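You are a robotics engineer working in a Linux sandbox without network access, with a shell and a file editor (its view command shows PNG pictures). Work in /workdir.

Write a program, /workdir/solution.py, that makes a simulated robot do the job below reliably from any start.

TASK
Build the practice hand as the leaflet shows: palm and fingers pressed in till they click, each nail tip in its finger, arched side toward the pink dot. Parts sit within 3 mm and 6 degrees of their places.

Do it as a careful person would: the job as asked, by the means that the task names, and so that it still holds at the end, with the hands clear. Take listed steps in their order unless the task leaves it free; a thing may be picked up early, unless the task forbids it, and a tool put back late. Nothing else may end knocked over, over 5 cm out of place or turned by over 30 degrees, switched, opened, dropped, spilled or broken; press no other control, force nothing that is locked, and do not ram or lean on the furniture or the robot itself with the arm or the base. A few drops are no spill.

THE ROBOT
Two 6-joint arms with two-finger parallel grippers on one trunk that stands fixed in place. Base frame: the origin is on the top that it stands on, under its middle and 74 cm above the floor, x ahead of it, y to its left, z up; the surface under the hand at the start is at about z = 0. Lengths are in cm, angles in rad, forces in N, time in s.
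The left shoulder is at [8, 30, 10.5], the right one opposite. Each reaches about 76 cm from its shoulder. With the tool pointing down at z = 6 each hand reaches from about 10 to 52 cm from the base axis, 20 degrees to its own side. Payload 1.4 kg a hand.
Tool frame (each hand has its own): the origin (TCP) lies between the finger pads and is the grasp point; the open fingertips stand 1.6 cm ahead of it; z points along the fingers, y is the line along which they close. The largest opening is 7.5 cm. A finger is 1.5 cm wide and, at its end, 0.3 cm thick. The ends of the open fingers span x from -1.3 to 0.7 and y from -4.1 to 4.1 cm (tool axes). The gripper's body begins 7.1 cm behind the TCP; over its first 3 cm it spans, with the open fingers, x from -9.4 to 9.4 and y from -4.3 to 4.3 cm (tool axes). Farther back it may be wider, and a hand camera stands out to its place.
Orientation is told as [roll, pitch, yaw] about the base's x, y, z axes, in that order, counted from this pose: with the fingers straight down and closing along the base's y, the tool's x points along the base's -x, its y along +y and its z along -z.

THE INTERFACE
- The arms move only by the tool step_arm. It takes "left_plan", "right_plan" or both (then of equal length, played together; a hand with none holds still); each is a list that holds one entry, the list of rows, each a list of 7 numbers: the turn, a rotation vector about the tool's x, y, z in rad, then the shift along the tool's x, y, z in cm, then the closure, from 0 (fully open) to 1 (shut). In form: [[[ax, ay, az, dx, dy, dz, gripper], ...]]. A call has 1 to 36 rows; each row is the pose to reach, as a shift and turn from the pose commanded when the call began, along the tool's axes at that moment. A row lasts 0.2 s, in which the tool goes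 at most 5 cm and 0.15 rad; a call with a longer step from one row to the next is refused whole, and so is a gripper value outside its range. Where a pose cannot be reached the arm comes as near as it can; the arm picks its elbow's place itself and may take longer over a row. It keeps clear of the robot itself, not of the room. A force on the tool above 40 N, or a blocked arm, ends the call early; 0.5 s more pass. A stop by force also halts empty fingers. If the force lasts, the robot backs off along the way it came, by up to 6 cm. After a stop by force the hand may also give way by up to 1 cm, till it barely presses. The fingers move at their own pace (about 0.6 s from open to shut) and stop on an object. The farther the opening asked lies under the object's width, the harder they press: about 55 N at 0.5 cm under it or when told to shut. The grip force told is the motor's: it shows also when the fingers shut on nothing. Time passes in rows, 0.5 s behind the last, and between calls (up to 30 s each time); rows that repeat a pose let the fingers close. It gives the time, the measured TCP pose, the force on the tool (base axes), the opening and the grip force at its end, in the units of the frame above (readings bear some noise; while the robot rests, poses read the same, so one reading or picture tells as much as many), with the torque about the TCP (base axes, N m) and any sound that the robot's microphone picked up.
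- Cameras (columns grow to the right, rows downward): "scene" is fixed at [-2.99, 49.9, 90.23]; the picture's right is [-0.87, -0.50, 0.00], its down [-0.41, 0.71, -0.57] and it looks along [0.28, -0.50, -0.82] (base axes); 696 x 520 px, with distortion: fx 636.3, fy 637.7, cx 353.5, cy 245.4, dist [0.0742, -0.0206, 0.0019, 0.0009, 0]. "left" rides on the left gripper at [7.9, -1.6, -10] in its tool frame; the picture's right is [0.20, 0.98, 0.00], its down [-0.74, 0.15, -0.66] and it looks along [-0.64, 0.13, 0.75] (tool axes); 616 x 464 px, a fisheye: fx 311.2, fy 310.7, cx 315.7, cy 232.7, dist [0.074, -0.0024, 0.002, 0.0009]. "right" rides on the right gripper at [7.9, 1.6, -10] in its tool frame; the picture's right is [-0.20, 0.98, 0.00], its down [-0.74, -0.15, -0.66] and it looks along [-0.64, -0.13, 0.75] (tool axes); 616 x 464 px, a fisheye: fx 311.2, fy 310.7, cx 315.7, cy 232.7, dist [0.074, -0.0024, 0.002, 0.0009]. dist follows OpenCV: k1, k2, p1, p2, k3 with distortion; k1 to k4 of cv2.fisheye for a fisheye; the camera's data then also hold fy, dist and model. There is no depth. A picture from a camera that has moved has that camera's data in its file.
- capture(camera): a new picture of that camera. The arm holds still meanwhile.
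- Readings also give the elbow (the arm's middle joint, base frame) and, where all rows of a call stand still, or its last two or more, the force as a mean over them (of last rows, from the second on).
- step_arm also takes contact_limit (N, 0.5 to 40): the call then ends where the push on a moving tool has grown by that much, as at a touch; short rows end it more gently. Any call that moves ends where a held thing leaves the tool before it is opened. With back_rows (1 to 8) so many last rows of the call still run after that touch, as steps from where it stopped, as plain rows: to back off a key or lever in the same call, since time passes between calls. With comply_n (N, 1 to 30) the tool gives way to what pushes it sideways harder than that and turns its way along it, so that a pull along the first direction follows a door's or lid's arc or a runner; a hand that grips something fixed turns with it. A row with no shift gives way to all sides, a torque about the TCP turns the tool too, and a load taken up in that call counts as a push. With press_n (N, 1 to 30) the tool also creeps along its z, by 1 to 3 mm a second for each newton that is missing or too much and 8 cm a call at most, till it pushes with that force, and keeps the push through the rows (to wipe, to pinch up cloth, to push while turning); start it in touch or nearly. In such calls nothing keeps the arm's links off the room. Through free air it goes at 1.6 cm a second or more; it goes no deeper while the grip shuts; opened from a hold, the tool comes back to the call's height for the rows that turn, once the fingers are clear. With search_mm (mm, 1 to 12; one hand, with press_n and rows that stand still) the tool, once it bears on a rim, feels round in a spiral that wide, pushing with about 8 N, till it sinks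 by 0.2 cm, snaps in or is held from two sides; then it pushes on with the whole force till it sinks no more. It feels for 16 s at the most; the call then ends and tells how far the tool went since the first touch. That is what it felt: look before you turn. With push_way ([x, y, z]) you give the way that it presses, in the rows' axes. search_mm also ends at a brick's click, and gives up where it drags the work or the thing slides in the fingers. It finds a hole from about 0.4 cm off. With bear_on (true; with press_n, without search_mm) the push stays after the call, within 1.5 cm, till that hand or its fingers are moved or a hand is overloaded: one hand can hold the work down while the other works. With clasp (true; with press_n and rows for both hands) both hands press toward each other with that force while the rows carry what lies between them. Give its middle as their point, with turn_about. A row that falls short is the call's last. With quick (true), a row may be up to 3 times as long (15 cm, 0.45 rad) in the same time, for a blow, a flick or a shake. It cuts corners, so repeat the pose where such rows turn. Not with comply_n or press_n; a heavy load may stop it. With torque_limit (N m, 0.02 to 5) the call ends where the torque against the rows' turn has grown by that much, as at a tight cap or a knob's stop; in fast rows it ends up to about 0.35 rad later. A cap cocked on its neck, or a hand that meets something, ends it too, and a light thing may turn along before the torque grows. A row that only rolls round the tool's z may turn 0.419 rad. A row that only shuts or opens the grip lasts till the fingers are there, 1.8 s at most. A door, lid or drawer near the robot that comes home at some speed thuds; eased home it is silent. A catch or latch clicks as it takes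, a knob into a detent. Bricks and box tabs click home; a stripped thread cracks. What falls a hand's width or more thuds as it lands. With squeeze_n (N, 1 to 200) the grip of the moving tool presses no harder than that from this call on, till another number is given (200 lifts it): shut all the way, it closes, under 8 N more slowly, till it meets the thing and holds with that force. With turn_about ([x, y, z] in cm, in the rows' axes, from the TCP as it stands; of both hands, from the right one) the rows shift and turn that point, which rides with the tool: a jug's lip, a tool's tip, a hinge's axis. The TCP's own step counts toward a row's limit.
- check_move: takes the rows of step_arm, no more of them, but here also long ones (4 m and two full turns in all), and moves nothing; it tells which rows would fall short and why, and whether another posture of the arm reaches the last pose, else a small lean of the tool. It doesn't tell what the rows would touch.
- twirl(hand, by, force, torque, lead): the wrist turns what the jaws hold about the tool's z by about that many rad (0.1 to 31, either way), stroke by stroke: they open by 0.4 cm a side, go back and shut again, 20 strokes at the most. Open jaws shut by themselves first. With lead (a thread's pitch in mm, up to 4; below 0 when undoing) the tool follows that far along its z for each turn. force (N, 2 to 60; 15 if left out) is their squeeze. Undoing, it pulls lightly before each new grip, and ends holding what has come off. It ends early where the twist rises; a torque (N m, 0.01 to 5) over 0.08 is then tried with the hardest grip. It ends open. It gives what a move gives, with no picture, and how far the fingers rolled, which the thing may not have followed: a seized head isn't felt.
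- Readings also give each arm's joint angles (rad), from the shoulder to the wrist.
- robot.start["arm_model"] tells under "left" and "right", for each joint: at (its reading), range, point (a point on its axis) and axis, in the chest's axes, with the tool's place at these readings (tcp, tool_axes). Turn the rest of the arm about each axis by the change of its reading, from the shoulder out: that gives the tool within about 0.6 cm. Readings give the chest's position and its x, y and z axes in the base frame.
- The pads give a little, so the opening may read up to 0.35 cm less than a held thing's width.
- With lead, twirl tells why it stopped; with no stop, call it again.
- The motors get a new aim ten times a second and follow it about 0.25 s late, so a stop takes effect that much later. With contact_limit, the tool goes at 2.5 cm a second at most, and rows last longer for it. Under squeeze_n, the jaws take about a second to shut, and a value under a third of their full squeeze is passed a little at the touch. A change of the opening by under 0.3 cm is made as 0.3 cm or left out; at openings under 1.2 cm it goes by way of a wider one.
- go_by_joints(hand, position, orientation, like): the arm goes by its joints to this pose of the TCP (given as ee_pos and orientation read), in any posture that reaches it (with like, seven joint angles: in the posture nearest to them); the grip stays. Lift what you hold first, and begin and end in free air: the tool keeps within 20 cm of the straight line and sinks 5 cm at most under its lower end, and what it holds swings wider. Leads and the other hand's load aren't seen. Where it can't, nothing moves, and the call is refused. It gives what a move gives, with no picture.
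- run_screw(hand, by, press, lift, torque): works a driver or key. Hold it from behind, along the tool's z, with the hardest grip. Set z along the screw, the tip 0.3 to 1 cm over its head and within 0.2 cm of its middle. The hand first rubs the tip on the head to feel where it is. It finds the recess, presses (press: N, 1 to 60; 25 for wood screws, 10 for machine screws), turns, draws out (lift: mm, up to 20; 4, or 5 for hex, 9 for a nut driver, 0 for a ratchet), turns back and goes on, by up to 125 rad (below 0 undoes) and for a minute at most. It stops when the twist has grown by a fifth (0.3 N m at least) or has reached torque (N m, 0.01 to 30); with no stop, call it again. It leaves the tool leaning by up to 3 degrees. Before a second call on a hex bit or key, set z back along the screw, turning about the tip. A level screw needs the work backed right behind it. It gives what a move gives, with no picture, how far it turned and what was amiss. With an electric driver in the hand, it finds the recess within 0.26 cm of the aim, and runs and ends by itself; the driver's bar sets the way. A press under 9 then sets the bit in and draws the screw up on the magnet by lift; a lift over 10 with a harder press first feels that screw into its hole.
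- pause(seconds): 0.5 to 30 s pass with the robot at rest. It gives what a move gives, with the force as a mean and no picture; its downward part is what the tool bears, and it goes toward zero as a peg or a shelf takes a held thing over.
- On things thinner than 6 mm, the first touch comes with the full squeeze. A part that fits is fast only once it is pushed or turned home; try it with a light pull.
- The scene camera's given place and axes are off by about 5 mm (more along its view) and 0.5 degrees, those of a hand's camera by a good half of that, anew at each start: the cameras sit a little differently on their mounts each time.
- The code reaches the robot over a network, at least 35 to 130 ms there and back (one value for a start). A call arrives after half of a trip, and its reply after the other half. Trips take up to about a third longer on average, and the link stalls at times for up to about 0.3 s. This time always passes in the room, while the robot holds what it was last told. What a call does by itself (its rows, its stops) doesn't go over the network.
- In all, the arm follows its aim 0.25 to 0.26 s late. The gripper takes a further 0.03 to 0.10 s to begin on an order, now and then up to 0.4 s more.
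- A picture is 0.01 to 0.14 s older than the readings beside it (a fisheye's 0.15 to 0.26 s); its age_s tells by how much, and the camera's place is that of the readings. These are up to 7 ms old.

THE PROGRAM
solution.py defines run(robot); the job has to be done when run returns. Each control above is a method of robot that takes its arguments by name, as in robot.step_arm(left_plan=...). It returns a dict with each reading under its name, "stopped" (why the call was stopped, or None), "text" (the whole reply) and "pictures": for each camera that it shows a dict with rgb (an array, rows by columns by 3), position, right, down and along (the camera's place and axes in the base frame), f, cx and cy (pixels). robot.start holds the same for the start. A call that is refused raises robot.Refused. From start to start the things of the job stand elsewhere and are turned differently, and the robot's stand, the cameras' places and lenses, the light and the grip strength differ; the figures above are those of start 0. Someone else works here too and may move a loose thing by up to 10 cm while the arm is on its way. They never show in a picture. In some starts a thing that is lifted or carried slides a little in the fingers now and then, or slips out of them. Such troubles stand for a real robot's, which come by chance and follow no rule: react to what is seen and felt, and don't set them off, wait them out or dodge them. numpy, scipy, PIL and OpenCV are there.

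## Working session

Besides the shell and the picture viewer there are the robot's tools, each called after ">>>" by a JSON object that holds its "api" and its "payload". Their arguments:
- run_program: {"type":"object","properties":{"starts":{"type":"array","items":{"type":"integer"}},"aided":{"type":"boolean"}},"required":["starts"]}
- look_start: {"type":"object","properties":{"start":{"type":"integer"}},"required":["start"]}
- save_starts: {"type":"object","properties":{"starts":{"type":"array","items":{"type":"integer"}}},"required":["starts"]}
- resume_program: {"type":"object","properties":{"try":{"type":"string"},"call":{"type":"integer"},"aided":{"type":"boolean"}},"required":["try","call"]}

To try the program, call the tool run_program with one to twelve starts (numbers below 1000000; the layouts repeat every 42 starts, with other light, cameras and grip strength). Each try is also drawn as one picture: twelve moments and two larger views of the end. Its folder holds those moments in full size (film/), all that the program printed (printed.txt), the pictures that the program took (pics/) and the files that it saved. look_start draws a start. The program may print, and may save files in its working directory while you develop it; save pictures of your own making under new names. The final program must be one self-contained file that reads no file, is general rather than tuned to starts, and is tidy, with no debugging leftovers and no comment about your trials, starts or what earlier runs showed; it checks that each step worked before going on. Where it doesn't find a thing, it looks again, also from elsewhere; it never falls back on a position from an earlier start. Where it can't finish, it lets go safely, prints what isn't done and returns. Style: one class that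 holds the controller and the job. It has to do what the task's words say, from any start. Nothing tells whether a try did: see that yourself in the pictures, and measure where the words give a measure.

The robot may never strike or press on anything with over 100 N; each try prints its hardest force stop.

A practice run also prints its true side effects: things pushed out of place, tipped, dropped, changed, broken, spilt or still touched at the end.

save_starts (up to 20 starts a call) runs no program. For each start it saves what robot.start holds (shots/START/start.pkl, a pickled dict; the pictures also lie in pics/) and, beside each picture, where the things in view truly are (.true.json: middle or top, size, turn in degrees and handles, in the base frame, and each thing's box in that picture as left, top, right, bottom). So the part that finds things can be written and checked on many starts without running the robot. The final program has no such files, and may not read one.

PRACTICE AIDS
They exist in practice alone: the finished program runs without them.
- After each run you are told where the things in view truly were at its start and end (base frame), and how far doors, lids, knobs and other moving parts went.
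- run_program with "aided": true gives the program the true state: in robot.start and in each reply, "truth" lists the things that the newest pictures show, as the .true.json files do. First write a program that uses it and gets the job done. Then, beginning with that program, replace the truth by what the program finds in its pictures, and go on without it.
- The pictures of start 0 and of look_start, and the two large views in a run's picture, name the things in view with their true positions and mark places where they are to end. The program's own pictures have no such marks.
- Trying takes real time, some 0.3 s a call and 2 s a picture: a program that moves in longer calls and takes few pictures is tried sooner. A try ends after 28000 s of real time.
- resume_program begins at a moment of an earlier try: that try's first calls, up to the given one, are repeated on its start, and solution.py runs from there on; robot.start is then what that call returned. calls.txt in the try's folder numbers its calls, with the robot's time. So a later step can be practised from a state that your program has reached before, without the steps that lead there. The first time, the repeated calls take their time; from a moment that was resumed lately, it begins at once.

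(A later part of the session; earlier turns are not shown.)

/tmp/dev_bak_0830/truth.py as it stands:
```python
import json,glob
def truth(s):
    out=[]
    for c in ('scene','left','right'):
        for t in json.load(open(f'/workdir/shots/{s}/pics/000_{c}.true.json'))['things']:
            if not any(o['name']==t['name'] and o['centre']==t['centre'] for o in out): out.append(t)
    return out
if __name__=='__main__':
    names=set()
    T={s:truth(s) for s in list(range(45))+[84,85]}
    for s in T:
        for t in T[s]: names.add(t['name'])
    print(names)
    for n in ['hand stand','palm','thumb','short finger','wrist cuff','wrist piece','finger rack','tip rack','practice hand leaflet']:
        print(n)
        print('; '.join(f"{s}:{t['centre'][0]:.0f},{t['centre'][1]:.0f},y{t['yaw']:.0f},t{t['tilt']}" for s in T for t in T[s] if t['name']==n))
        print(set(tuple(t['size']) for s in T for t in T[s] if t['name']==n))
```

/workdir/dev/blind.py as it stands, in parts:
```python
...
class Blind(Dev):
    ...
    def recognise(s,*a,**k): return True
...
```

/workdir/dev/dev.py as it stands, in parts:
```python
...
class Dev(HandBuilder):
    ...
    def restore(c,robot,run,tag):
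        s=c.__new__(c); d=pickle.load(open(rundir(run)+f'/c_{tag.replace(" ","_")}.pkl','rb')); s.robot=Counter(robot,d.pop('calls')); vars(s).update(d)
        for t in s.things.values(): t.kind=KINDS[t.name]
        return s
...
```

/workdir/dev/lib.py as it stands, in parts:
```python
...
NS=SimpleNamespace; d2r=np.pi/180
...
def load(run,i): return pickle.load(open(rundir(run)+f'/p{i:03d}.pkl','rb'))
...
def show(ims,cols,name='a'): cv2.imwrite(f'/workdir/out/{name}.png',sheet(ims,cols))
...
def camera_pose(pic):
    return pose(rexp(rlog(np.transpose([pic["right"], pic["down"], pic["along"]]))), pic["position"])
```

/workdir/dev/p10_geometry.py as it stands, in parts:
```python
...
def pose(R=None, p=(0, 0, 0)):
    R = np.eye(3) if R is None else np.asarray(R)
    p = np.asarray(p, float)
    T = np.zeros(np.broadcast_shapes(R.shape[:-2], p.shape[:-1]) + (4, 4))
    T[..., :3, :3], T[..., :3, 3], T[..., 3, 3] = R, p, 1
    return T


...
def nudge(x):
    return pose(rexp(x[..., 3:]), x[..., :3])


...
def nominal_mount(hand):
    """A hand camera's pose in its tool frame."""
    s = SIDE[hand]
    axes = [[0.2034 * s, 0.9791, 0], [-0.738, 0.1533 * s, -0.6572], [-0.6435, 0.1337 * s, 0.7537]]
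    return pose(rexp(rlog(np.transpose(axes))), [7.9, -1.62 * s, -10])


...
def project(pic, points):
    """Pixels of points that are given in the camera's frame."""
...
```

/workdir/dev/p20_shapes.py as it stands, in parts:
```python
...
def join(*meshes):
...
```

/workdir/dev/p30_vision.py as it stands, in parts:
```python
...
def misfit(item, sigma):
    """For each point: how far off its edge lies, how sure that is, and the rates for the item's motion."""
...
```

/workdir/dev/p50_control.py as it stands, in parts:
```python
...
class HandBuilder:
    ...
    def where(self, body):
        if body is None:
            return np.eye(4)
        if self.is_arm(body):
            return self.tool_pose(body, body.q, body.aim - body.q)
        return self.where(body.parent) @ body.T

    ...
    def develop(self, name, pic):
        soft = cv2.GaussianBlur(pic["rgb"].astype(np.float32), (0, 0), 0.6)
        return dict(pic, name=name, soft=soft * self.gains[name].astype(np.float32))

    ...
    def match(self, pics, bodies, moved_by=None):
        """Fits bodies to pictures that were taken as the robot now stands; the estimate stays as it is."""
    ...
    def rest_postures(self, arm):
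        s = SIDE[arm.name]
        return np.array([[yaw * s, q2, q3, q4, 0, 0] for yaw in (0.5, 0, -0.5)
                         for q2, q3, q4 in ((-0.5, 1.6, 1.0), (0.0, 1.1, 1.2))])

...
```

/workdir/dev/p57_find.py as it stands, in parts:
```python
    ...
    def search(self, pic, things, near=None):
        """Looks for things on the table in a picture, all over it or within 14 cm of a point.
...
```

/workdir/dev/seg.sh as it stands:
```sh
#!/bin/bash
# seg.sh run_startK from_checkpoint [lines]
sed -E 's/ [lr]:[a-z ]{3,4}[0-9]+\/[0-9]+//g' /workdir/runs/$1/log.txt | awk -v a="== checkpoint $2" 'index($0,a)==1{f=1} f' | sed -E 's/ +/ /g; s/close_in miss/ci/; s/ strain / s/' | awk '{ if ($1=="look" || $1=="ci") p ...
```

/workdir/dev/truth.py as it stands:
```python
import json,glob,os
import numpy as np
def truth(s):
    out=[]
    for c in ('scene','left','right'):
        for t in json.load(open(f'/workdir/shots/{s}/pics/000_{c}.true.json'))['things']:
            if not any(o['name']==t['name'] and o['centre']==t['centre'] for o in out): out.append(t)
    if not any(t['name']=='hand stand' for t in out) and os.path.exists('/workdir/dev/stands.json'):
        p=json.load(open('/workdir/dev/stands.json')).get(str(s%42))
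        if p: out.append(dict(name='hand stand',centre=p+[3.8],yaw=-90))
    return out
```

View /workdir/out/a.png

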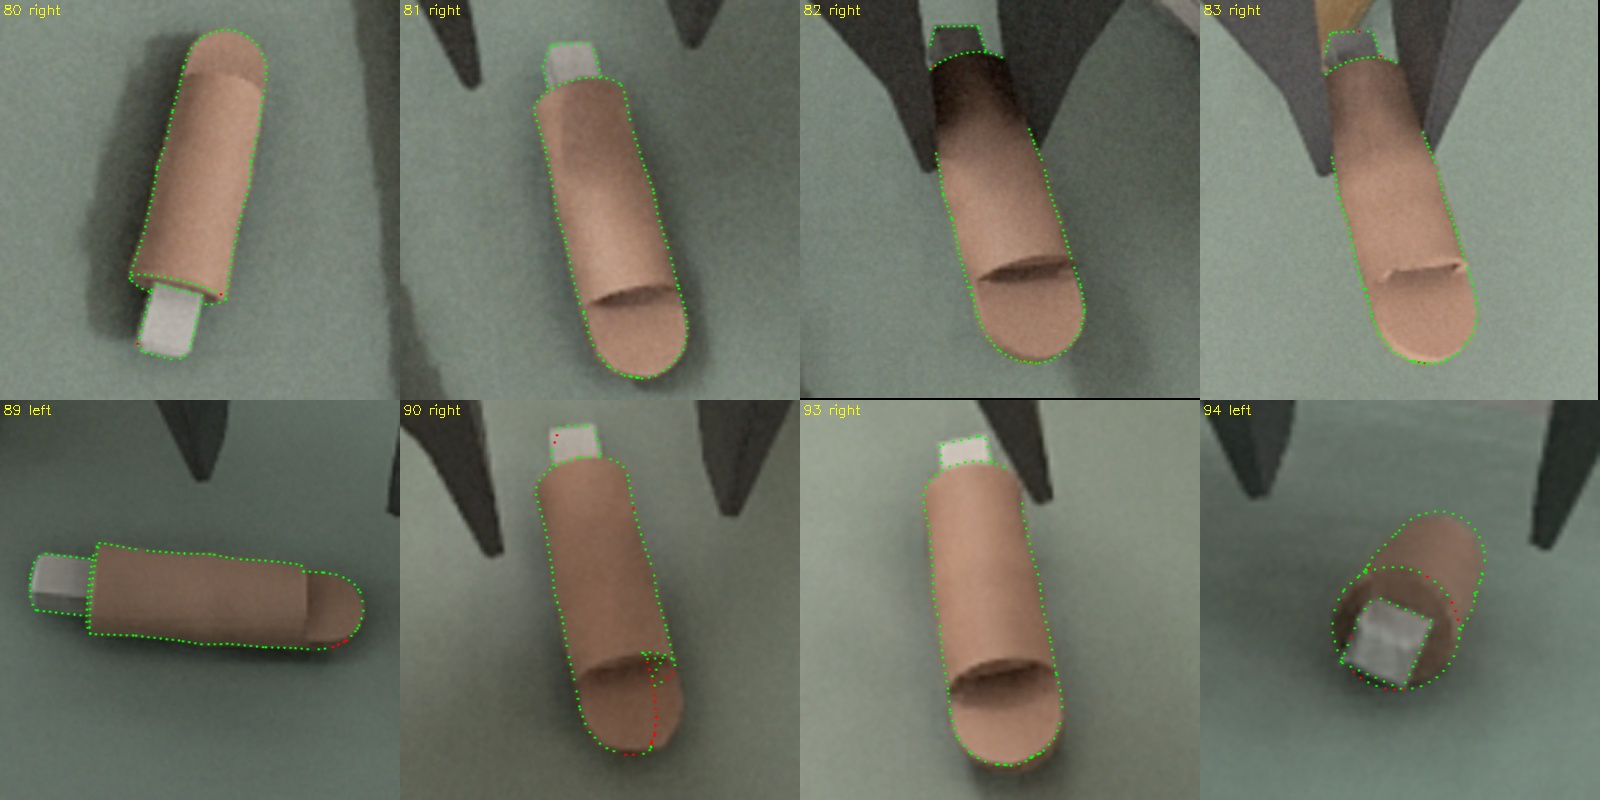

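```bash
cd /workdir/dev; df -h /workdir | tail -1; du -sh ../runs; ls ../runs/032_start27/pics | head -4; export W=420; ./seg.sh 032_start27 thumb 9; ./seg.sh 032_start19 thumb 9;  ./seg.sh 032_start7 wrist 16
```

```text
/dev/vda        252G  4.9G   77G   6% /
3.1G	../runs
000_left.json
000_left.png
000_right.json
000_right.png
== checkpoint thumb: call 764 t=1318
 search 156 short+2.3/75,2.3/75
 look 157 short q0.71 try0 s1;pick short finger left 5.8 tool z [0.224 0.837 0.5 ] y [-0.966 0.259 0. ]
 look 158 short q0.78 try0 s4; ci 2.2 [-3.728 -1.374 -1.93 ]; ci 2.2 [ 0.278 0.41 -0.478]; ci 0 [-1.415 2.766 -1.298]; ci 0 [ 0.36 -0.59 -1.591]; ci 0 [-1.128 -1.193 -0.447]; ci 0 [ 2.169 -1.246 -2.624]; ci 0 [-2.757 -1.943 0.363]; grasp width 1.61 1.8
 look 159 short q0.76 try0 s3;held inf 4.6
 look 160 short q0.75 try0 s1; look 161 short q0.77 try0 s2; ci 2.2 [-1.331 0.682 -1.611]; ci 2.2 [ 1.09 -1.19 0.908]; ci 0 [ 1.218 0.944 -7.275]; ci 0 [ 1.286 0.692 -7.371]; ci 0 [-2.234 -0.761 1.86 ]; ci 0 [ 2.29 1.145 -7.705]; ci 0 [-3.891 -3.031 0.779];short finger: the jaws don't get to the short finger
held inf 4.7
 look 162 short q0.72 try0 s1; look 163 short q0.76 try0 s5; ci 2.2 [ 1.298 -1.326 -2.07 ]; ci 0 [ 1.633 0.076 -5.978]; ci 0 [-2.124 0.737 4.166]; ci 0 [-1.118 -0.531 -2.452]; ci 0 [ 1.434 0.052 -6.77 ]; ci 0 [-0.368 0.645 -6.08 ];short finger: the jaws don't get to the short finger
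held inf 4.6
== checkpoint thumb: call 450 t=830
 search 82 short+2.4/79,2.4/77
 look 83 short q0.79 try0 s0;pick short finger left 5.8 tool z [0. 0.966 0.259] y [-1. 0. 0.]
 look 84 short q0.74 try0 s2; ci 2.2 [-1.447 1.498 -0.915]; ci 0 [ 0.685 0.33 -0.577]; grasp width 1.63 1.8
 look 85 short q0.78 try0 s5;held inf 4.9
 look 86 short q0.74 try0 s0; look 87 short q0.75 try0 s5; ci 2.2 [ 0.49 1.077 -0.802]; ci 0 [-1.874 -0.541 1.38 ]; ci 0 [ 0.63 -0.972 0.963]; ci 0 [ 3.139 -1.076 -7.364]; ci 0 [ 1.816 0.257 -7.022]; ci 0 [-0.93 -1.441 5.354];short finger: the jaws don't get to the short finger
held inf 4.9
 look 88 short q0.75 try0 s0; look 89 short q0.78 try0 s4; ci 2.2 [-1.07 0.796 -1.473]; ci 0 [-0.894 1.085 -1.559]; ci 0 [-0.329 -0.87 0.871]; ci 0 [ 2.476 -1.779 2.212]; ci 0 [-3.291 1.223 -0.049]; ci 0 [ 1.297 1.308 -5.38 ];short finger: the jaws don't get to the short finger
held inf 4.9
== checkpoint wrist piece: call 166 t=346
 search 32 palm+2.6/82,2.5/82
 look 33 palm q0.82 try0 s1;pick palm left 5.3 tool z [ 0. -1. -0.] y [0.199 0. 0.98 ]
 look 34 palm q0.79 try0 s1; ci 2.2 [-1.465 0.231 -1.554]; ci 0 [-0.681 1.987 -0.65 ]; ci 0 [ 1.163 -1.823 1.882]; ci 0 [ 1.129 0.398 -1.641]; ci 0 [-1.51 -1.239 -0.866]; ci 0 [ 0.997 -0.832 1.881]; grasp width 6.62 6.55
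 ! 190 step_arm stopped in row 5 (left hand): the held thing left the tool; the commanded pose is now the measured one {'stopped in row 5 (left hand)': 'the held thing left the tool; the commanded pose is now the measured one'}
palm: the palm slipped out of the left hand
 search 35 palm+2.5/82,1.4/36 thumb+2.2/100,1.7/46 short+2.4/100,1.6/43
 search 36 palm+2.6/81,1.4/30
 look 37 palm q0.81 try0 s1;pick palm left 4.7 tool z [ 0. -1. -0.] y [0.199 0. 0.98 ]
 look 38 palm q0.80 try0 s1; ci 2.2 [ 0.63 0.564 -1.189]; ci 0 [-0.132 0.216 1.116]; ci 0 [-0.746 -0.211 -0.617]; grasp width 6.51 6.55
 look 39 palm q0.80 try0 s0;held inf 4.2
 look 40 palm q0.77 try0 s0; look 41 palm q0.78 try0 s5; ci 2.2 [-0.823 3.411 0.834]; ci 2.2 [-0.383 0.973 1.853]; ci 0 [-0.059 0.388 -1.366]; grasp width 3.11 3.0
 look 42 palm q0.76 try0 s6;held 1.4 False
 look 43 palm q0.75 try0 s17; look 44 palm q0.77 try0 s11; peck 0 miss ( 3.7 -13.6 -1.6|-1.8 -0.6 0.8) off ( 4.2 -13.3 0.7|-1.5 -1.1 0.7)
 look 45 palm q0.77 try0 s17; peck 1 miss ( 0.4 -4.7 5.7|-0.1 -0.0 0.5) off ( 0.3 -4.1 -0.0| 0.1 -0.2 0.5)
 look 46 palm q0.77 try0 s8; peck 2 miss ( 0.2 0.2 -9.3|-0.6 -1.0 -0.0) off ( 0.4 0.2 -16.0|-0.5 -1.2 -0.1)
```

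```bash
cd /workdir/dev; export W=300; ./seg.sh 032_start0 thumb 26 | grep -v "peck \([3-9]\|1[0-2]\) " ; ./seg.sh 032_start13 middle 14
```

```text
== checkpoint thumb: call 467 t=827
 search 88 short+2.3/74,2.3/74
 look 89 short q0.74 try0 s1;pick short finger left 5.5 tool z [0. 1. 0.] y [ 1. -0. 0.]
 look 90 short q0.73 try0 s1; ci 2.2 [ 1.312 -0.222 -0.835]; ci 0 [ 0.382 -0.015 -0.897]; grasp width 1.74 1.8
 look 91 short q0.73 try0 s2;held inf 4.4
 look 92 short q0.74 try0 s1; look 93 short q0.76 try0 s6; ci 2.2 [ 1.046 1.023 -1.273]; ci 0 [-0.899 0.293 -0.918]; ci 0 [ 0.51 -1.035 0.297]; grasp width 1.71 1.8
 look 94 short q0.77 try0 s5;held 1.5 False
 look 95 short q0.75 try0 s21; look 96 short q0.74 try0 s15; peck 0 miss ( -1.8 -10.7 10.0|-1.0 1.0 0.9) off ( -2.1 -11.3 13.4|-1.1 1.3 1.1)
 look 97 short q0.73 try1 s51; peck 1 miss ( -2.4 -9.9 18.9|-0.6 2.5 0.7) off ( -2.8 -10.9 12.7|-0.8 2.4 0.7)
 look 98 short q0.73 try1 s33; peck 2 miss ( -2.3 -10.7 19.1|-1.6 2.5 1.2) off ( -2.7 -11.1 12.9|-1.5 2.7 1.3)
 look 109 short q0.71 try0 s11; peck 13 miss ( -2.2 12.3 22.9| 5.9 0.8 -1.7) off ( -2.2 11.4 16.5| 5.7 0.7 -1.6)
short finger: the short finger doesn't go into its place
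held 2.9 False
 look 110 short q0.70 try1 s54;short finger: the palm isn't where it was
 search 111 stand+1.8/72,1.8/72
 look 112 stand q0.73 try0 s7;held inf 8.7
== checkpoint middle finger: call 371 t=695
pick ring finger right 3.7 tool z [-0.866 0. -0.5 ] y [-0. -1. 0.]
 look 73 finger q0.83 try0 s3; ci 2.2 [ 0.311 -0.853 -0.479]; ci 0 [-0.135 -0.123 -0.228]; grasp width 1.68 1.8
 look 74 ring f q0.75 try0 s2;held 3.6 False
 look 75 ring f q0.77 try0 s12; look 76 ring f q0.76 try0 s25; peck 0 miss ( -2.1 -9.4 8.0|-0.8 0.8 1.7) off ( -2.9 -11.5 11.7|-0.8 0.8 1.9)
 look 77 ring f q0.76 try0 s7; peck 1 miss ( -3.7 -10.6 17.6|-0.4 2.0 1.8) off ( -4.0 -11.2 11.4|-0.5 2.0 1.9)
 look 78 ring f q0.77 try0 s7; peck 2 miss ( -4.1 -11.8 17.8|-1.2 2.1 2.3) off ( -3.9 -11.6 11.4|-1.1 2.1 2.4)
 look 79 ring f q0.77 try0 s17; peck 3 miss ( -4.0 -12.0 17.8|-1.8 2.2 2.4) off ( -4.0 -11.9 11.4|-1.7 2.3 2.5)
 look 80 ring f q0.72 try1 s219; peck 4 miss ( -4.4 -9.8 18.2|-2.2 2.6 2.6) off ( -4.9 -11.1 11.5|-2.3 2.6 2.8)
 look 81 ring f q0.80 try1 s49; peck 5 miss ( 12.1 36.6 -12.4|-0.2 -1.1 -4.0) off ( 12.3 37.2 -19.1|-0.0 -1.1 -4.3)
 look 82 ring f q0.77 try0 s27; peck 6 miss ( 0.4 12.5 6.7| 1.4 1.3 -2.9) off ( 1.0 12.6 -0.1| 1.4 0.9 -2.8)
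 look 83 ring f q0.76 try0 s14; peck 7 miss ( 0.7 3.1 6.2| 1.3 1.0 -1.7) off ( 1.1 3.3 -0.2| 1.3 0.8 -1.8)
 look 84 ring f q0.64 try0 s16; peck 8 miss ( 0.4 0.2 -3.7| 0.6 0.0 -0.9) off ( 0.5 -0.3 -10.0| 0.6 -0.1 -0.6)
 look 85 ring f q0.69 try0 s15; down ( -0.3 -0.4 1.2|-0.2 0.3 0.4)
```

```bash
cd /workdir/dev; python - <<'E'
from lib import *
a=[cv2.imread(f'/workdir/runs/032_start0/l{n:03d}.jpg') for n in (95,96)]+[cv2.imread(f'/workdir/runs/032_start13/l{n:03d}.jpg') for n in (76,77)]
show(a,2)
E
```

```text
(no output)
```

View /workdir/out/a.png

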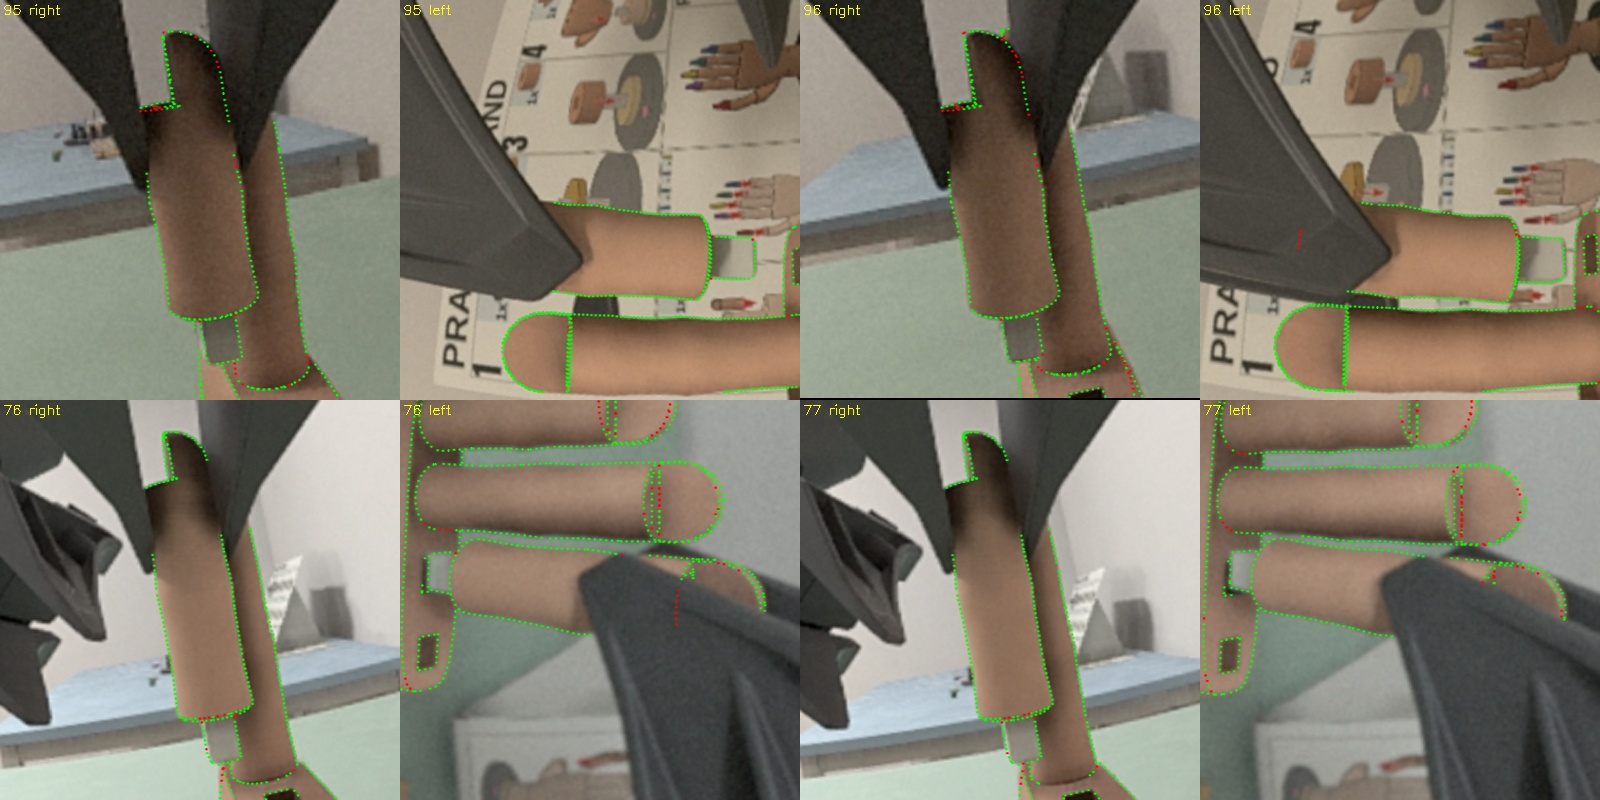

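```bash
cd /workdir/dev; export W=300; ./seg.sh 032_start4 wrist 24; ./seg.sh 032_start4 middle 45 | grep -v "peck \([3-9]\|1[0-2]\) .*-[01]\.[0-9]|" 
```

```text
== checkpoint wrist piece: call 144 t=262
 search 26 palm+2.6/81,1.9/57
 look 27 palm q0.82 try0 s0;pick palm left 3.6 tool z [ 0. -1. -0.] y [0.199 0. 0.98 ]
 look 28 palm q0.79 try0 s7; ci 2.2 [1.624 2.142 1.383]; ci 0 [-1.443 -0.822 -2.741]; ci 0 [-1.983 -0.569 -0.35 ]; ci 0 [1.898 2.146 2.664]; ci 0 [-0.706 -1.567 -1.307]; ci 0 [0.585 0.36 0.342]; grasp width 6.66 6.55
 look 29 palm q0.78 try0 s1;held inf 7.0
 look 30 palm q0.78 try0 s0; look 31 palm q0.77 try0 s4; ci 2.2 [ 0.42 -2.145 -1.085]; ci 0 [-1.112 0.735 -1.173]; ci 0 [ 0.681 -0.069 0.488]; grasp width 3.15 3.0
 look 32 palm q0.77 try0 s2;held inf 4.4
 look 33 palm q0.76 try0 s0; look 34 palm q0.78 try0 s2; ci 2.2 [-1.609 -2.02 -0.398]; ci 2.2 [ 1.044 1.09 -0.438]; ci 0 [ 2.477 -0.195 -0.633]; ci 0 [-1.254 -0.981 0.054]; ci 0 [-2.766 -0.785 0.62 ]; ci 0 [ 1.821 -0.418 -0.469]; ci 0 [ 2.327 1.511 -1.141]; grasp width 6.57 6.55
 look 35 palm q0.41 try5 s5;held 1.8 False
 look 36 palm q0.50 try5 s25; look 37 palm q0.52 try5 s20; peck 0 miss ( -1.2 -3.1 -7.8|-1.0 0.8 0.3) off ( -1.0 -3.7 -4.9|-1.4 0.7 0.0)
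 look 38 palm q0.51 try5 s23; peck 1 miss ( 2.3 -2.5 -0.7|-0.7 -0.1 -0.3) off ( 2.3 -2.0 -7.0|-0.6 -0.4 -0.5)
 look 39 palm q0.46 try5 s38; peck 2 miss ( -2.4 5.9 3.4| 0.8 0.1 0.5) off ( -0.9 5.4 -2.4| 0.9 -0.6 0.7)
 look 40 palm q0.49 try5 s12; peck 3 miss ( 0.6 -2.4 -1.4|-0.3 -0.1 -0.1) off ( 0.9 -2.3 -7.8|-0.2 -0.2 -0.1)
 look 41 palm q0.49 try5 s24; peck 4 miss ( 2.1 -1.2 -0.1|-0.2 0.4 -0.4) off ( 1.6 -0.8 -6.8|-0.2 0.5 -0.5)
 look 42 palm q0.49 try5 s17; down ( 3.5 -0.5 4.5| 1.0 -1.1 -0.2)
 look 43 palm q0.50 try5 s12; down ( 3.1 0.5 4.8| 1.3 -0.7 -1.2)
 look 44 palm q0.50 try5 s24; down ( 3.8 0.3 5.5| 2.1 -1.5 -2.8)
 press 10 c 0.59 [ 2.863 -0.273 4.598] []
 ! 260 step_arm stopped in row 7 (left hand): the held thing left the tool; the commanded pose is now the measured one {'stopped in row 7 (left hand)': 'the held thing left the tool; the commanded pose is now the measured one'}
palm: the palm slipped out of the left hand
 look 45 palm q0.25 try5 s9;palm: the palm doesn't show in its place
 search 46 palm+2.6/81,1.7/41 thumb+2.4/100,2.3/72 short+2.4/76,2.4/76
 search 47 palm+2.5/82,1.5/31
 look 48 palm q0.82 try0 s2;pick palm left 4.7 tool z [ 0. -1. -0.] y [0.199 0. 0.98 ]
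== checkpoint middle finger: call 447 t=791
pick ring finger right 2.0 tool z [-0.707 0. -0.707] y [-0. -1. 0.]
 look 77 finger q0.82 try0 s3; ci 2.2 [-0.106 -2.99 -1.615]; ci 0 [-0.383 0.414 -0.098]; grasp width 1.71 1.8
 look 78 ring f q0.68 try0 s4;held 2.1 False
 look 79 ring f q0.77 try0 s9; look 80 ring f q0.67 try0 s12; peck 0 miss ( -2.5 3.1 1.9|-0.0 0.5 -0.4) off ( -3.0 2.1 4.9|-0.6 0.5 -0.9)
 look 81 ring f q0.74 try0 s7; peck 1 miss ( 0.2 -0.2 5.7| 0.4 0.4 0.0) off ( 0.2 -0.1 -1.0| 0.4 0.4 -0.9)
 look 82 ring f q0.74 try0 s7; peck 2 miss ( 0.1 -0.1 5.5| 0.3 0.3 0.0) off ( 0.0 -0.0 -1.0| 0.2 0.3 -0.6)
 look 93 ring f q0.75 try0 s8; peck 13 miss ( 1.1 0.6 5.6| 0.1 0.5 -0.0) off ( 0.6 0.3 -0.9|-0.1 0.7 -0.2)
ring finger: the ring finger doesn't go into its place
held 3.1 False
 look 94 ring f q0.74 try0 s14; look 95 ring f q0.72 try0 s20; peck 0 miss ( -0.9 1.5 3.8|-0.0 0.7 -0.0) off ( -1.6 0.4 6.7|-0.3 1.0 -0.1)
 look 96 ring f q0.70 try0 s9; peck 1 miss ( -1.4 -0.9 6.6| 0.3 0.9 -0.2) off ( -1.6 -0.5 0.0| 0.7 1.3 1.1)
 look 97 ring f q0.72 try0 s10; peck 2 miss ( 0.5 0.9 5.9| 0.4 0.7 -0.2) off ( 0.5 0.6 -0.7| 0.1 0.5 0.4)
 look 101 ring f q0.69 try0 s7; peck 6 miss ( 1.6 1.1 6.5| 0.3 0.6 -0.3) off ( 1.9 1.1 0.2| 0.2 0.5 0.5)
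 look 102 ring f q0.71 try0 s12; peck 7 miss ( 0.2 0.4 2.7|-0.1 0.4 -0.0) off ( 0.2 0.4 -3.9| 0.2 0.2 0.2)
 look 103 ring f q0.73 try0 s21; down ( -0.9 0.3 11.8| 1.0 1.2 0.3)
 look 104 ring f q0.72 try0 s20; down ( -0.1 -0.2 11.0| 0.4 1.1 1.3)
 look 105 ring f q0.72 try0 s15; down ( -1.4 3.3 12.2| 1.0 1.7 0.7)
 press 10 c 0.53 [ 0.134 -1.843 12.198] []
 press 15 c 0.53 [-0.357 -1.829 12.229] []
 press 19 c 0.53 [-1.202 -0.965 11.883] []
 press 23 c 0.53 [-0.117 -1.643 11.785] []
 press 27 c 0.53 [-0.698 -1.276 11.798] []
 ! 580 step_arm None {'heard': 'thud'}
 look 106 ring f q0.35 try5 s36;ring finger: the ring finger doesn't show in its place
 look 107 ring f q0.16 try5 s11;ring finger: the ring finger doesn't show in its place
 search 108 ring -1.6/47,1.6/47 thumb+2.4/100,2.4/78 short+2.4/100,2.0/60
 search 109 ring -1.7/52,1.7/53 thumb+2.4/100,2.4/75 short+2.4/100,2.2/65
 search 110 ring -2.0/72,2.0/72 thumb+2.4/100,2.1/71 short+2.4/100,2.3/75
 search 111 thumb+2.4/100,1.5/55 short+2.4/100,1.7/67
 search 112 ring -1.9/62,1.9/61 thumb+2.4/100,2.1/62 short+2.5/78,2.5/78
 search 113 ring -1.6/46,1.6/48 thumb+2.4/100,2.4/75 short+2.5/100,2.1/60
```

```bash
cd /workdir/dev; python - <<'E'
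from lib import *
a=[cv2.imread(f'/workdir/runs/032_start4/l{n:03d}.jpg') for n in (34,35,36,44,102,103)]
show(a,2)
E
```

```text
(no output)
```

View /workdir/out/a.png

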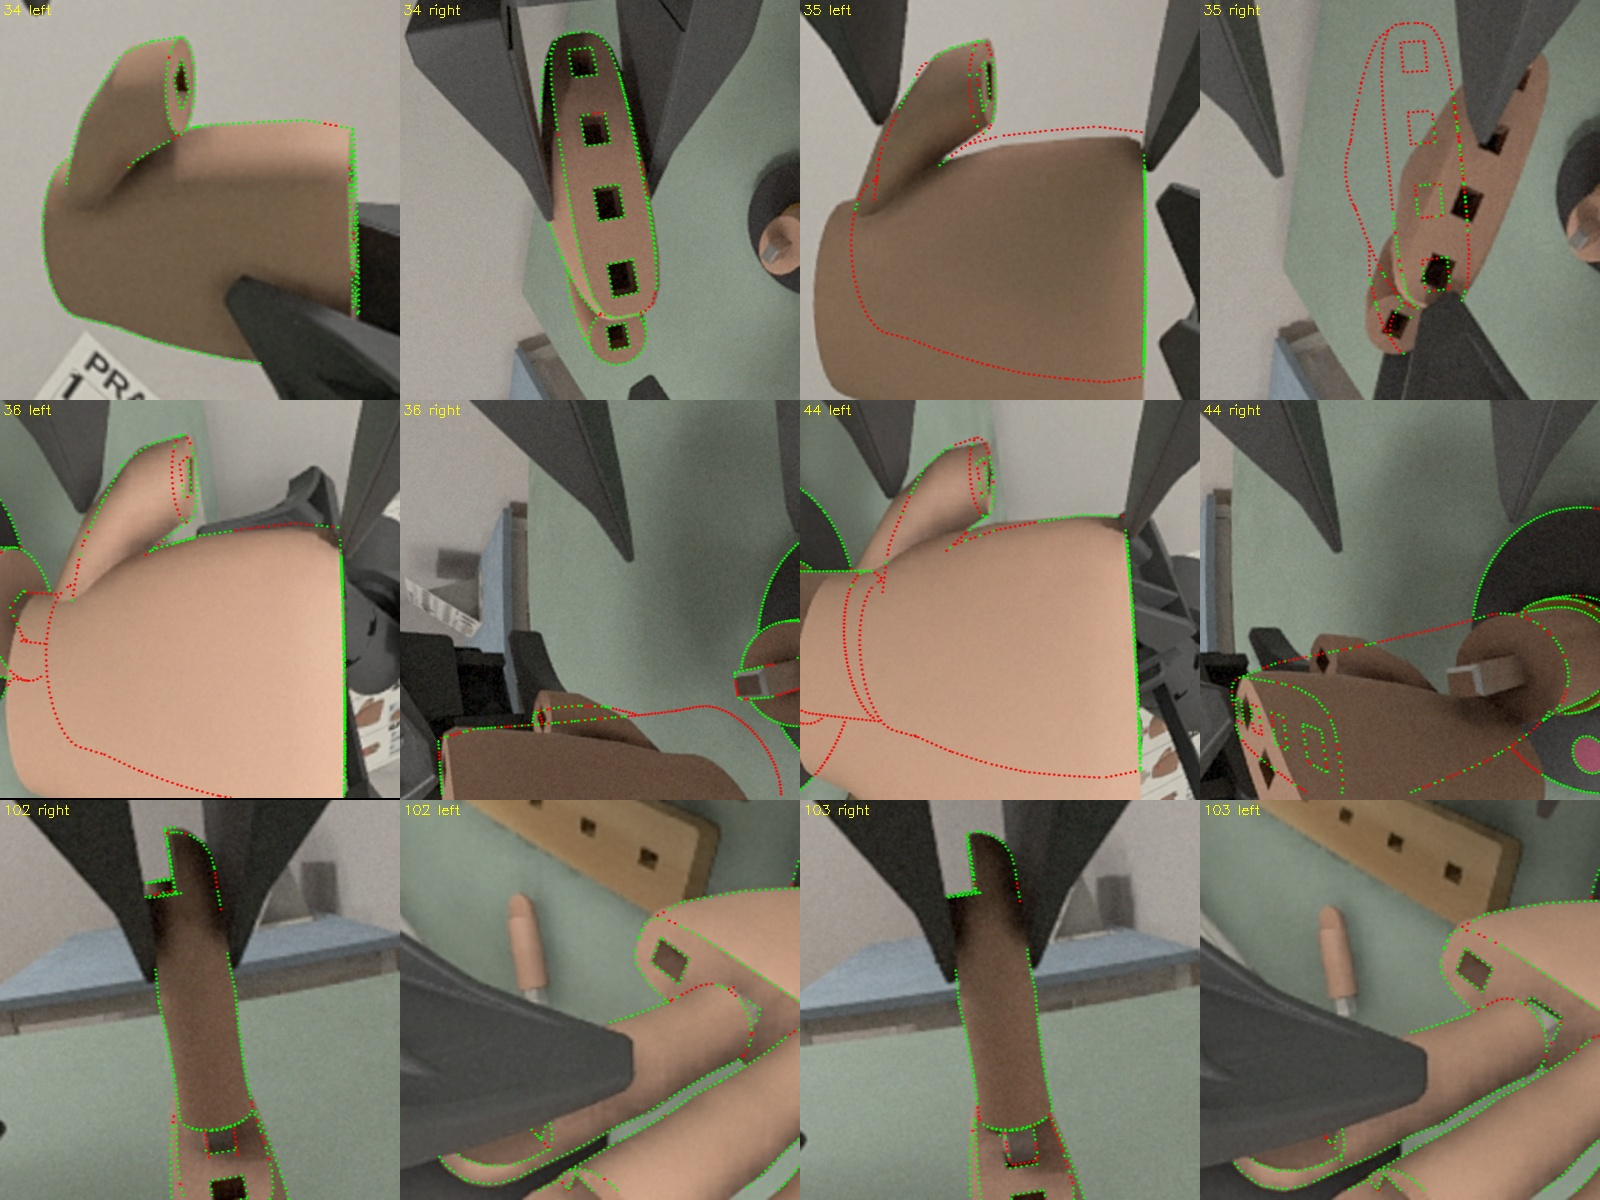

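```bash
cd /workdir/dev; export W=380; ./seg.sh 032_start5 survey 42 | grep -v "^ press"; grep -h "^errors" ../runs/032*/log.txt | cut -c1-200
```

```text
== checkpoint survey: call 100 t=250
errors stand:1.1,1 finge:1.3,2 tip r:0.9,2 cuff:1.2,2 wrist:1.0,1 palm:1.2,1 thumb:1.5,2 short:1.5,176
 search 20 cuff+2.3/79,2.3/78
 look 21 cuff q0.79 try0 s7;shove left 1.1 [-6.295 -2.269 0. ] ( 6.3 -22.2 0.1|-0.6 -0.4 -74.0)
 look 22 cuff q0.75 try0 s16; ci 2.2 [-0.774 -0.066 -0.001]; ci 0 [-0.331 -0.188 0.584]; search 23 
 search 24 
 search 25 
 search 26 
 search 27 
 search 28 
 search 29 
 search 30 
 search 31 
 search 32 
 search 33 
 search 34 
 search 35 
 search 36 
 search 37 
 search 38 
 search 39 
 search 40 
 search 41 
 search 42 
 search 43 
 search 44 
 search 45 
 search 46 
 search 47 
 search 48 
cuff: the cuff wasn't found
 search 49 cuff+2.3/82,2.3/82
 search 50 cuff+2.3/79,2.2/79
 look 51 cuff q0.79 try0 s3;shove right 1.1 [-3.11 3.483 0. ] ( -1.6 10.2 -0.0| 0.2 0.2 44.7)
 look 52 cuff q0.77 try0 s2; ci 2.2 [-0.509 -0.664 -2.473]; ci 0 [-1.556 0.138 -0.823]; search 53 cuff+1.9/76,1.9/76
 look 54 cuff q0.76 try0 s1;shove left 1.2 [ 7.364 -4.893 0. ] ( 2.3 -59.2 0.0| 0.0 0.0 60.9)
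 look 55 cuff q0.78 try0 s9; ci 2.2 [ 0.254 -1.756 -0.685]; ci 0 [-0.028 0.263 -0.385]; search 56 cuff+2.4/79,2.4/79
 look 57 cuff q0.79 try0 s3;shove left 1.2 [2.411 6.324 0. ] ( 29.8 6.5 0.3|-0.4 -0.3 55.8)
 look 58 cuff q0.75 try0 s10; ! 254 step_arm None {'left hand out of reach, approached as far as the arm can': "row 4 (row 4: the arm would meet the robot's body; short by 0.6 cm and 0.0 rad)"}
cuff: the left arm didn't get all the way
shove left 1.1 [5.719 3.889 0. ] ( 35.0 -22.9 -0.0|-0.2 -0.3 45.5)
 look 59 cuff q0.67 try0 s3; ci 2.2 [-1.383 -0.017 -0.162]; ci 0 [-0.284 0.17 -0.755]; search 60 cuff+2.2/72,2.2/72
errors stand:0.3,0 leafl:0.8,2 finge:0.2,1 tip r:0.1,0 cuff:0.5,0 wrist:0.5,1 palm:0.0,0 thumb:0.3,3 short:0.2,179
errors stand:0.6,1 finge:0.6,1 tip r:0.6,0 cuff:0.9,2 wrist:0.9,1 palm:0.4,1 thumb:0.7,4 short:0.6,16
errors stand:0.7,1 finge:0.8,2 tip r:0.4,1 cuff:1.0,4 wrist:1.1,1 palm:0.7,1 thumb:1.1,4 short:0.3,177
errors stand:0.2,0 leafl:1.2,3 finge:0.6,1 tip r:0.8,1 cuff:0.1,1 wrist:0.2,3 palm:0.4,1 thumb:1.3,59 short:0.4,156
errors stand:0.5,0 leafl:0.5,0 finge:0.2,0 tip r:0.3,0 cuff:0.3,2 wrist:0.5,1 palm:0.8,1 thumb:0.6,1 short:0.4,165
errors stand:0.8,0 leafl:0.8,1 finge:0.4,0 tip r:0.5,0 cuff:0.8,2 wrist:0.6,0 palm:0.8,1 thumb:0.6,8 short:0.4,11
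errors stand:1.1,1 finge:1.3,2 tip r:0.9,2 cuff:1.2,2 wrist:1.0,1 palm:1.2,1 thumb:1.5,2 short:1.5,176
errors stand:0.8,1 leafl:1.3,2 finge:1.1,2 tip r:0.5,2 wrist:0.5,1 palm:0.8,1 thumb:0.3,2 short:0.8,1
```

```bash
cd /workdir/dev; cat > qs.py <<'E'
import sys,re,glob,collections,numpy as np
D=collections.defaultdict(list)
for f in sorted(glob.glob(f'/workdir/runs/{sys.argv[1]}*/log.txt')):
    for l in open(f):
        m=re.match(r' +look (\d+) (.{3,6}) q(\S+) try(\d+)',l)
        if m: D[m[2].strip()].append((float(m[3]),f.split('/')[3].split('start')[1]+':'+m[1]))
for k,v in D.items():
    q=np.array([x[0] for x in v]); print(k,len(q),np.percentile(q,[5,25,50,90]).round(2),' '.join('%s=%.2f'%(b,a) for a,b in sorted(v)[:9] if a<0.6))
E
python qs.py 032
```

```text
cuff 75 [0.73 0.76 0.78 0.79] 
wrist 69 [0.74 0.76 0.77 0.82] 
palm 133 [0.5  0.74 0.76 0.8 ] 4:45=0.25 4:35=0.41 4:39=0.46 4:40=0.49 4:41=0.49 4:42=0.49 4:36=0.50 4:43=0.50 4:44=0.50
finger 33 [0.82 0.82 0.83 0.84] 
index 59 [0.7  0.73 0.75 0.78] 
middle 132 [0.71 0.74 0.75 0.77] 
ring f 85 [0.64 0.72 0.74 0.77] 4:107=0.16 4:106=0.35
thumb 89 [0.55 0.72 0.74 0.8 ] 7:78=0.21 1:69=0.27 19:72=0.37 27:147=0.50 0:79=0.54 27:148=0.57 27:149=0.58
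short 332 [0.51 0.62 0.66 0.76] 1:98=0.49 5:207=0.49 5:210=0.49 7:107=0.49 7:115=0.49 5:168=0.50 5:196=0.50 5:201=0.50 5:205=0.50
stand 1 [0.73 0.73 0.73 0.73] 
tip ra 18 [0.82 0.82 0.83 0.83] 
red na 21 [0.65 0.7  0.73 0.78] 
purple 18 [0.69 0.72 0.74 0.77] 
yellow 18 [0.72 0.75 0.75 0.77] 
teal n 24 [0.61 0.68 0.71 0.76] 0:152=0.59
blue n 18 [0.7  0.73 0.75 0.78] 
```

```bash
cd /workdir/dev; python - <<'E'
from lib import *
a=[cv2.imread(f'/workdir/runs/032_start{s}/l{n:03d}.jpg') for s,n in ((7,78),(1,69),(19,72),(27,147),(0,79),(27,148))]
show([i[:,:400] for i in a],3)
E
grep -A2 "look 78 " ../runs/032_start7/log.txt | cut -c1-150; grep -A1 "look 72 " ../runs/032_start19/log.txt | cut -c1-150
```

```text
      look 78 thumb q0.21 try5 strain 2 r:thum22/123
      look 79 thumb q0.79 try4 strain 3 r:thum83/124
held inf 3.6
      look 72 thumb q0.37 try5 strain 3 r:thum40/91
      look 73 thumb q0.73 try5 strain 5 r:thum78/103
```

View /workdir/out/a.png

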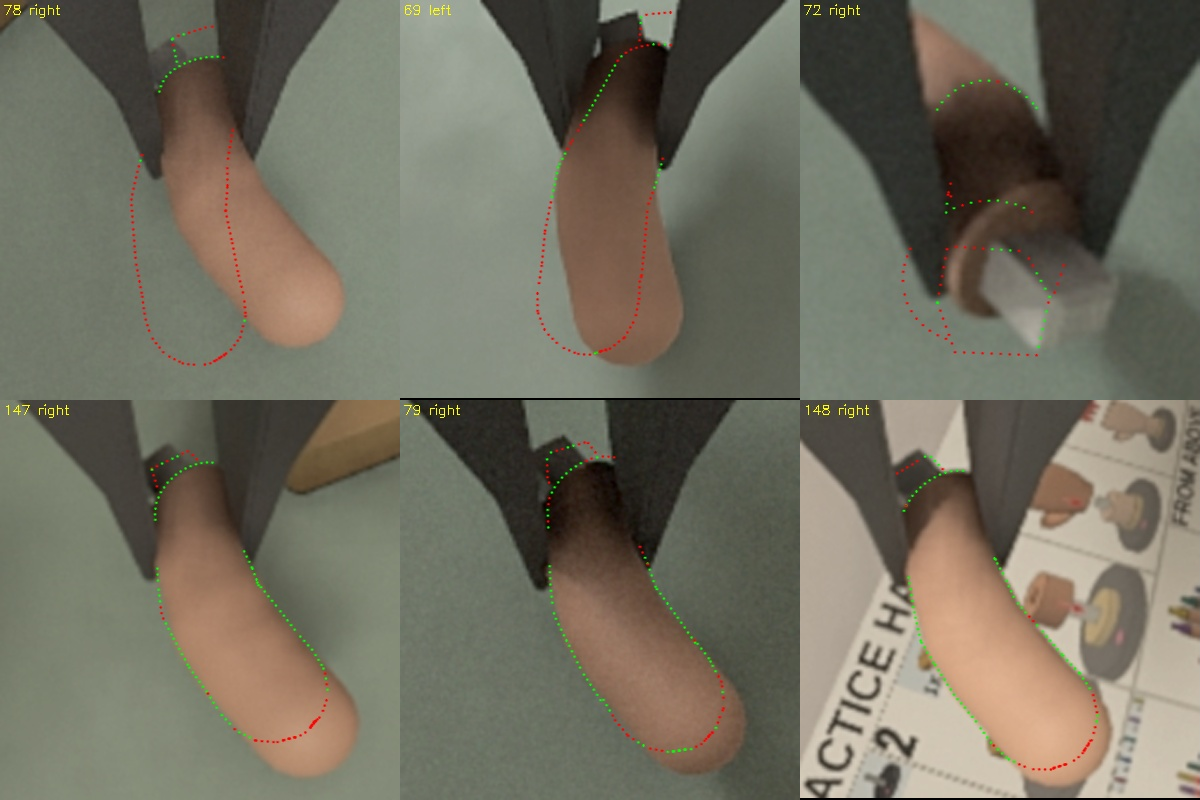

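```bash
cd /workdir/dev; cat > roll.py <<'E'
from dev import *
import json
class Q(Dev):
    def seen(s,*a): pass
    def searched(s,*a): pass
def getpic(s,f):
    d=json.load(open(f[:-4]+'.json')); h=f[:-4].split('_')[-1]; d={k:(np.array(v) if isinstance(v,list) else v) for k,v in d.items()}
    d['rgb']=cv2.imread(f)[:,:,::-1].copy(); a=s.arms[h]; a.q=a.aim=ik(h,camera_pose(d)@inv(nominal_mount(h))); return s.develop(h,d)
def cases():
  for run in sorted(glob.glob('/workdir/runs/032*/c_thumb.pkl')):
    run=run.split('/')[3]; s=Q.restore(NS(start=0,Refused=0),run+'/'*0,'thumb') if 0 else None
    s=Q.__new__(Q); d=pickle.load(open(f'/workdir/runs/{run}/c_thumb.pkl','rb')); n=d.pop('calls'); vars(s).update(d)
    for t in s.things.values(): t.kind=KINDS[t.name]
    fs=[f for f in sorted(glob.glob(f'/workdir/runs/{run}/pics/*.png')) if int(f.split('/')[-1].split('_')[0])>n][:2]
    for f in fs:
        for a in s.arms.values(): a.q=a.aim=s.rest_postures(a)[0]
        pic=getpic(s,f); p=s.things['short finger']; s.arms[pic['name']].opening=3.3
        s.search(pic,[p],s.where(p)[:3,3])
        if p.T is None: print(run,'none'); break
        s.recognise([pic],p,[],SLIGHT); yield run,s,pic,p
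if __name__=='__main__':
  for run,s,pic,p in cases():
    T=p.T; up=np.arctan2(*-T[2,:2][::1]); T0=T@pose(rz(-np.arctan2(-T[2,0],-T[2,1]))); out=[]
    for r in range(0,360,45):
        s.lay(p,T0@pose(rz(r*d2r)),0.1,0.02,0.2); fit=s.match([pic],[p]); it=fit.items[0]; sure=misfit(it,0.8)[1]; rim=it.points.rim
        Tn=p.T@nudge(fit.change[p.slot]); out.append('%4.0f:%2.0f/%3d,%2.0f/%2d'%(np.arctan2(-Tn[2,0],-Tn[2,1])/d2r,100*sure[rim].mean(),rim.sum(),100*sure[~rim].mean() if (~rim).any() else 0,(~rim).sum()))
    print(run[9:],' '.join(out)); s.lay(p,T0,.3,.05)
E
python roll.py
```

```text
Traceback (most recent call last):
  File "/workdir/dev/roll.py", line 25, in <module>
    s.lay(p,T0@pose(rz(r*d2r)),0.1,0.02,0.2); fit=s.match([pic],[p]); it=fit.items[0]; sure=misfit(it,0.8)[1]; rim=it.points.rim
                                                                         ~~~~~~~~~^^^
IndexError: list index out of range
```

```bash
cd /workdir/runs/032_start0; ls pics | sed -n '100,110p' | tr '\n' ' '; ls pics | wc -l; sed -n '465,475p' calls.txt | cut -c1-120; cat pics/050_*.json | head -c 600
```

```text
178_right.png 182_left.json 182_left.png 183_right.json 183_right.png 187_left.json 187_left.png 192_left.json 192_left.png 203_left.json 203_left.png 548
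465 827.3 s pause
466 827.3 s capture
467 827.4 s capture
468 832.9 s step_arm
469 840.7 s step_arm
470 841.9 s pause
471 841.9 s capture
472 852.2 s step_arm
473 853.4 s pause
474 853.4 s capture
475 855.4 s step_arm
{"position": [26.03, -7.96, 18.17], "right": [-0.6994, 0.7098, 0.0835], "down": [0.2172, 0.0998, 0.971], "along": [0.681, 0.6972, -0.224], "f": 311.2, "cx": 315.7, "cy": 232.7, "fy": 310.7, "dist": [0.074, -0.0024, 0.002, 0.0009], "model": "fisheye", "age_s": 0.23}
```

```bash
cd /workdir/dev; sed -i 's/T0=T@pose(rz(-np.arctan2(-T\[2,0\],-T\[2,1\])))/roll=lambda T:wrap(np.arctan2(T[2,1],T[2,0])+np.pi\/2); T0=T@pose(rz(roll(T)))/; s/np.arctan2(-Tn\[2,0\],-Tn\[2,1\])\/d2r/roll(Tn)\/d2r/' roll.py; python - <<'E'
from roll import *
for run,s,pic,p in cases():
    eye=s.where(s.cameras[pic['name']]); print(run,pic['name'],eye[:3,3],pic['position'],p.T[:3,3],project(pic,app(inv(eye),p.T[:3,3])),p.parent); break
E
```

```text
032_start0 left [24.233 -9.777 10.403] [24.44 -9.94 10.43] [19.485  7.84   0.919] [1120.328  658.002] None
```

```bash
cd /workdir/dev; ls ../runs/032_start0/pics | grep png | awk -F_ '$1>460 && $1<490' | tr '\n' ' '; sed -i 's/split(.\_.)\[0\])>n\]/split("_")[0])>n+2]/' roll.py; python roll.py
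```

```text
463_right.png 466_left.png 467_right.png 486_left.png 487_right.png Traceback (most recent call last):
  File "/workdir/dev/roll.py", line 25, in <module>
    s.lay(p,T0@pose(rz(r*d2r)),0.1,0.02,0.2); fit=s.match([pic],[p]); it=fit.items[0]; sure=misfit(it,0.8)[1]; rim=it.points.rim
                                                                         ~~~~~~~~~^^^
IndexError: list index out of range
```

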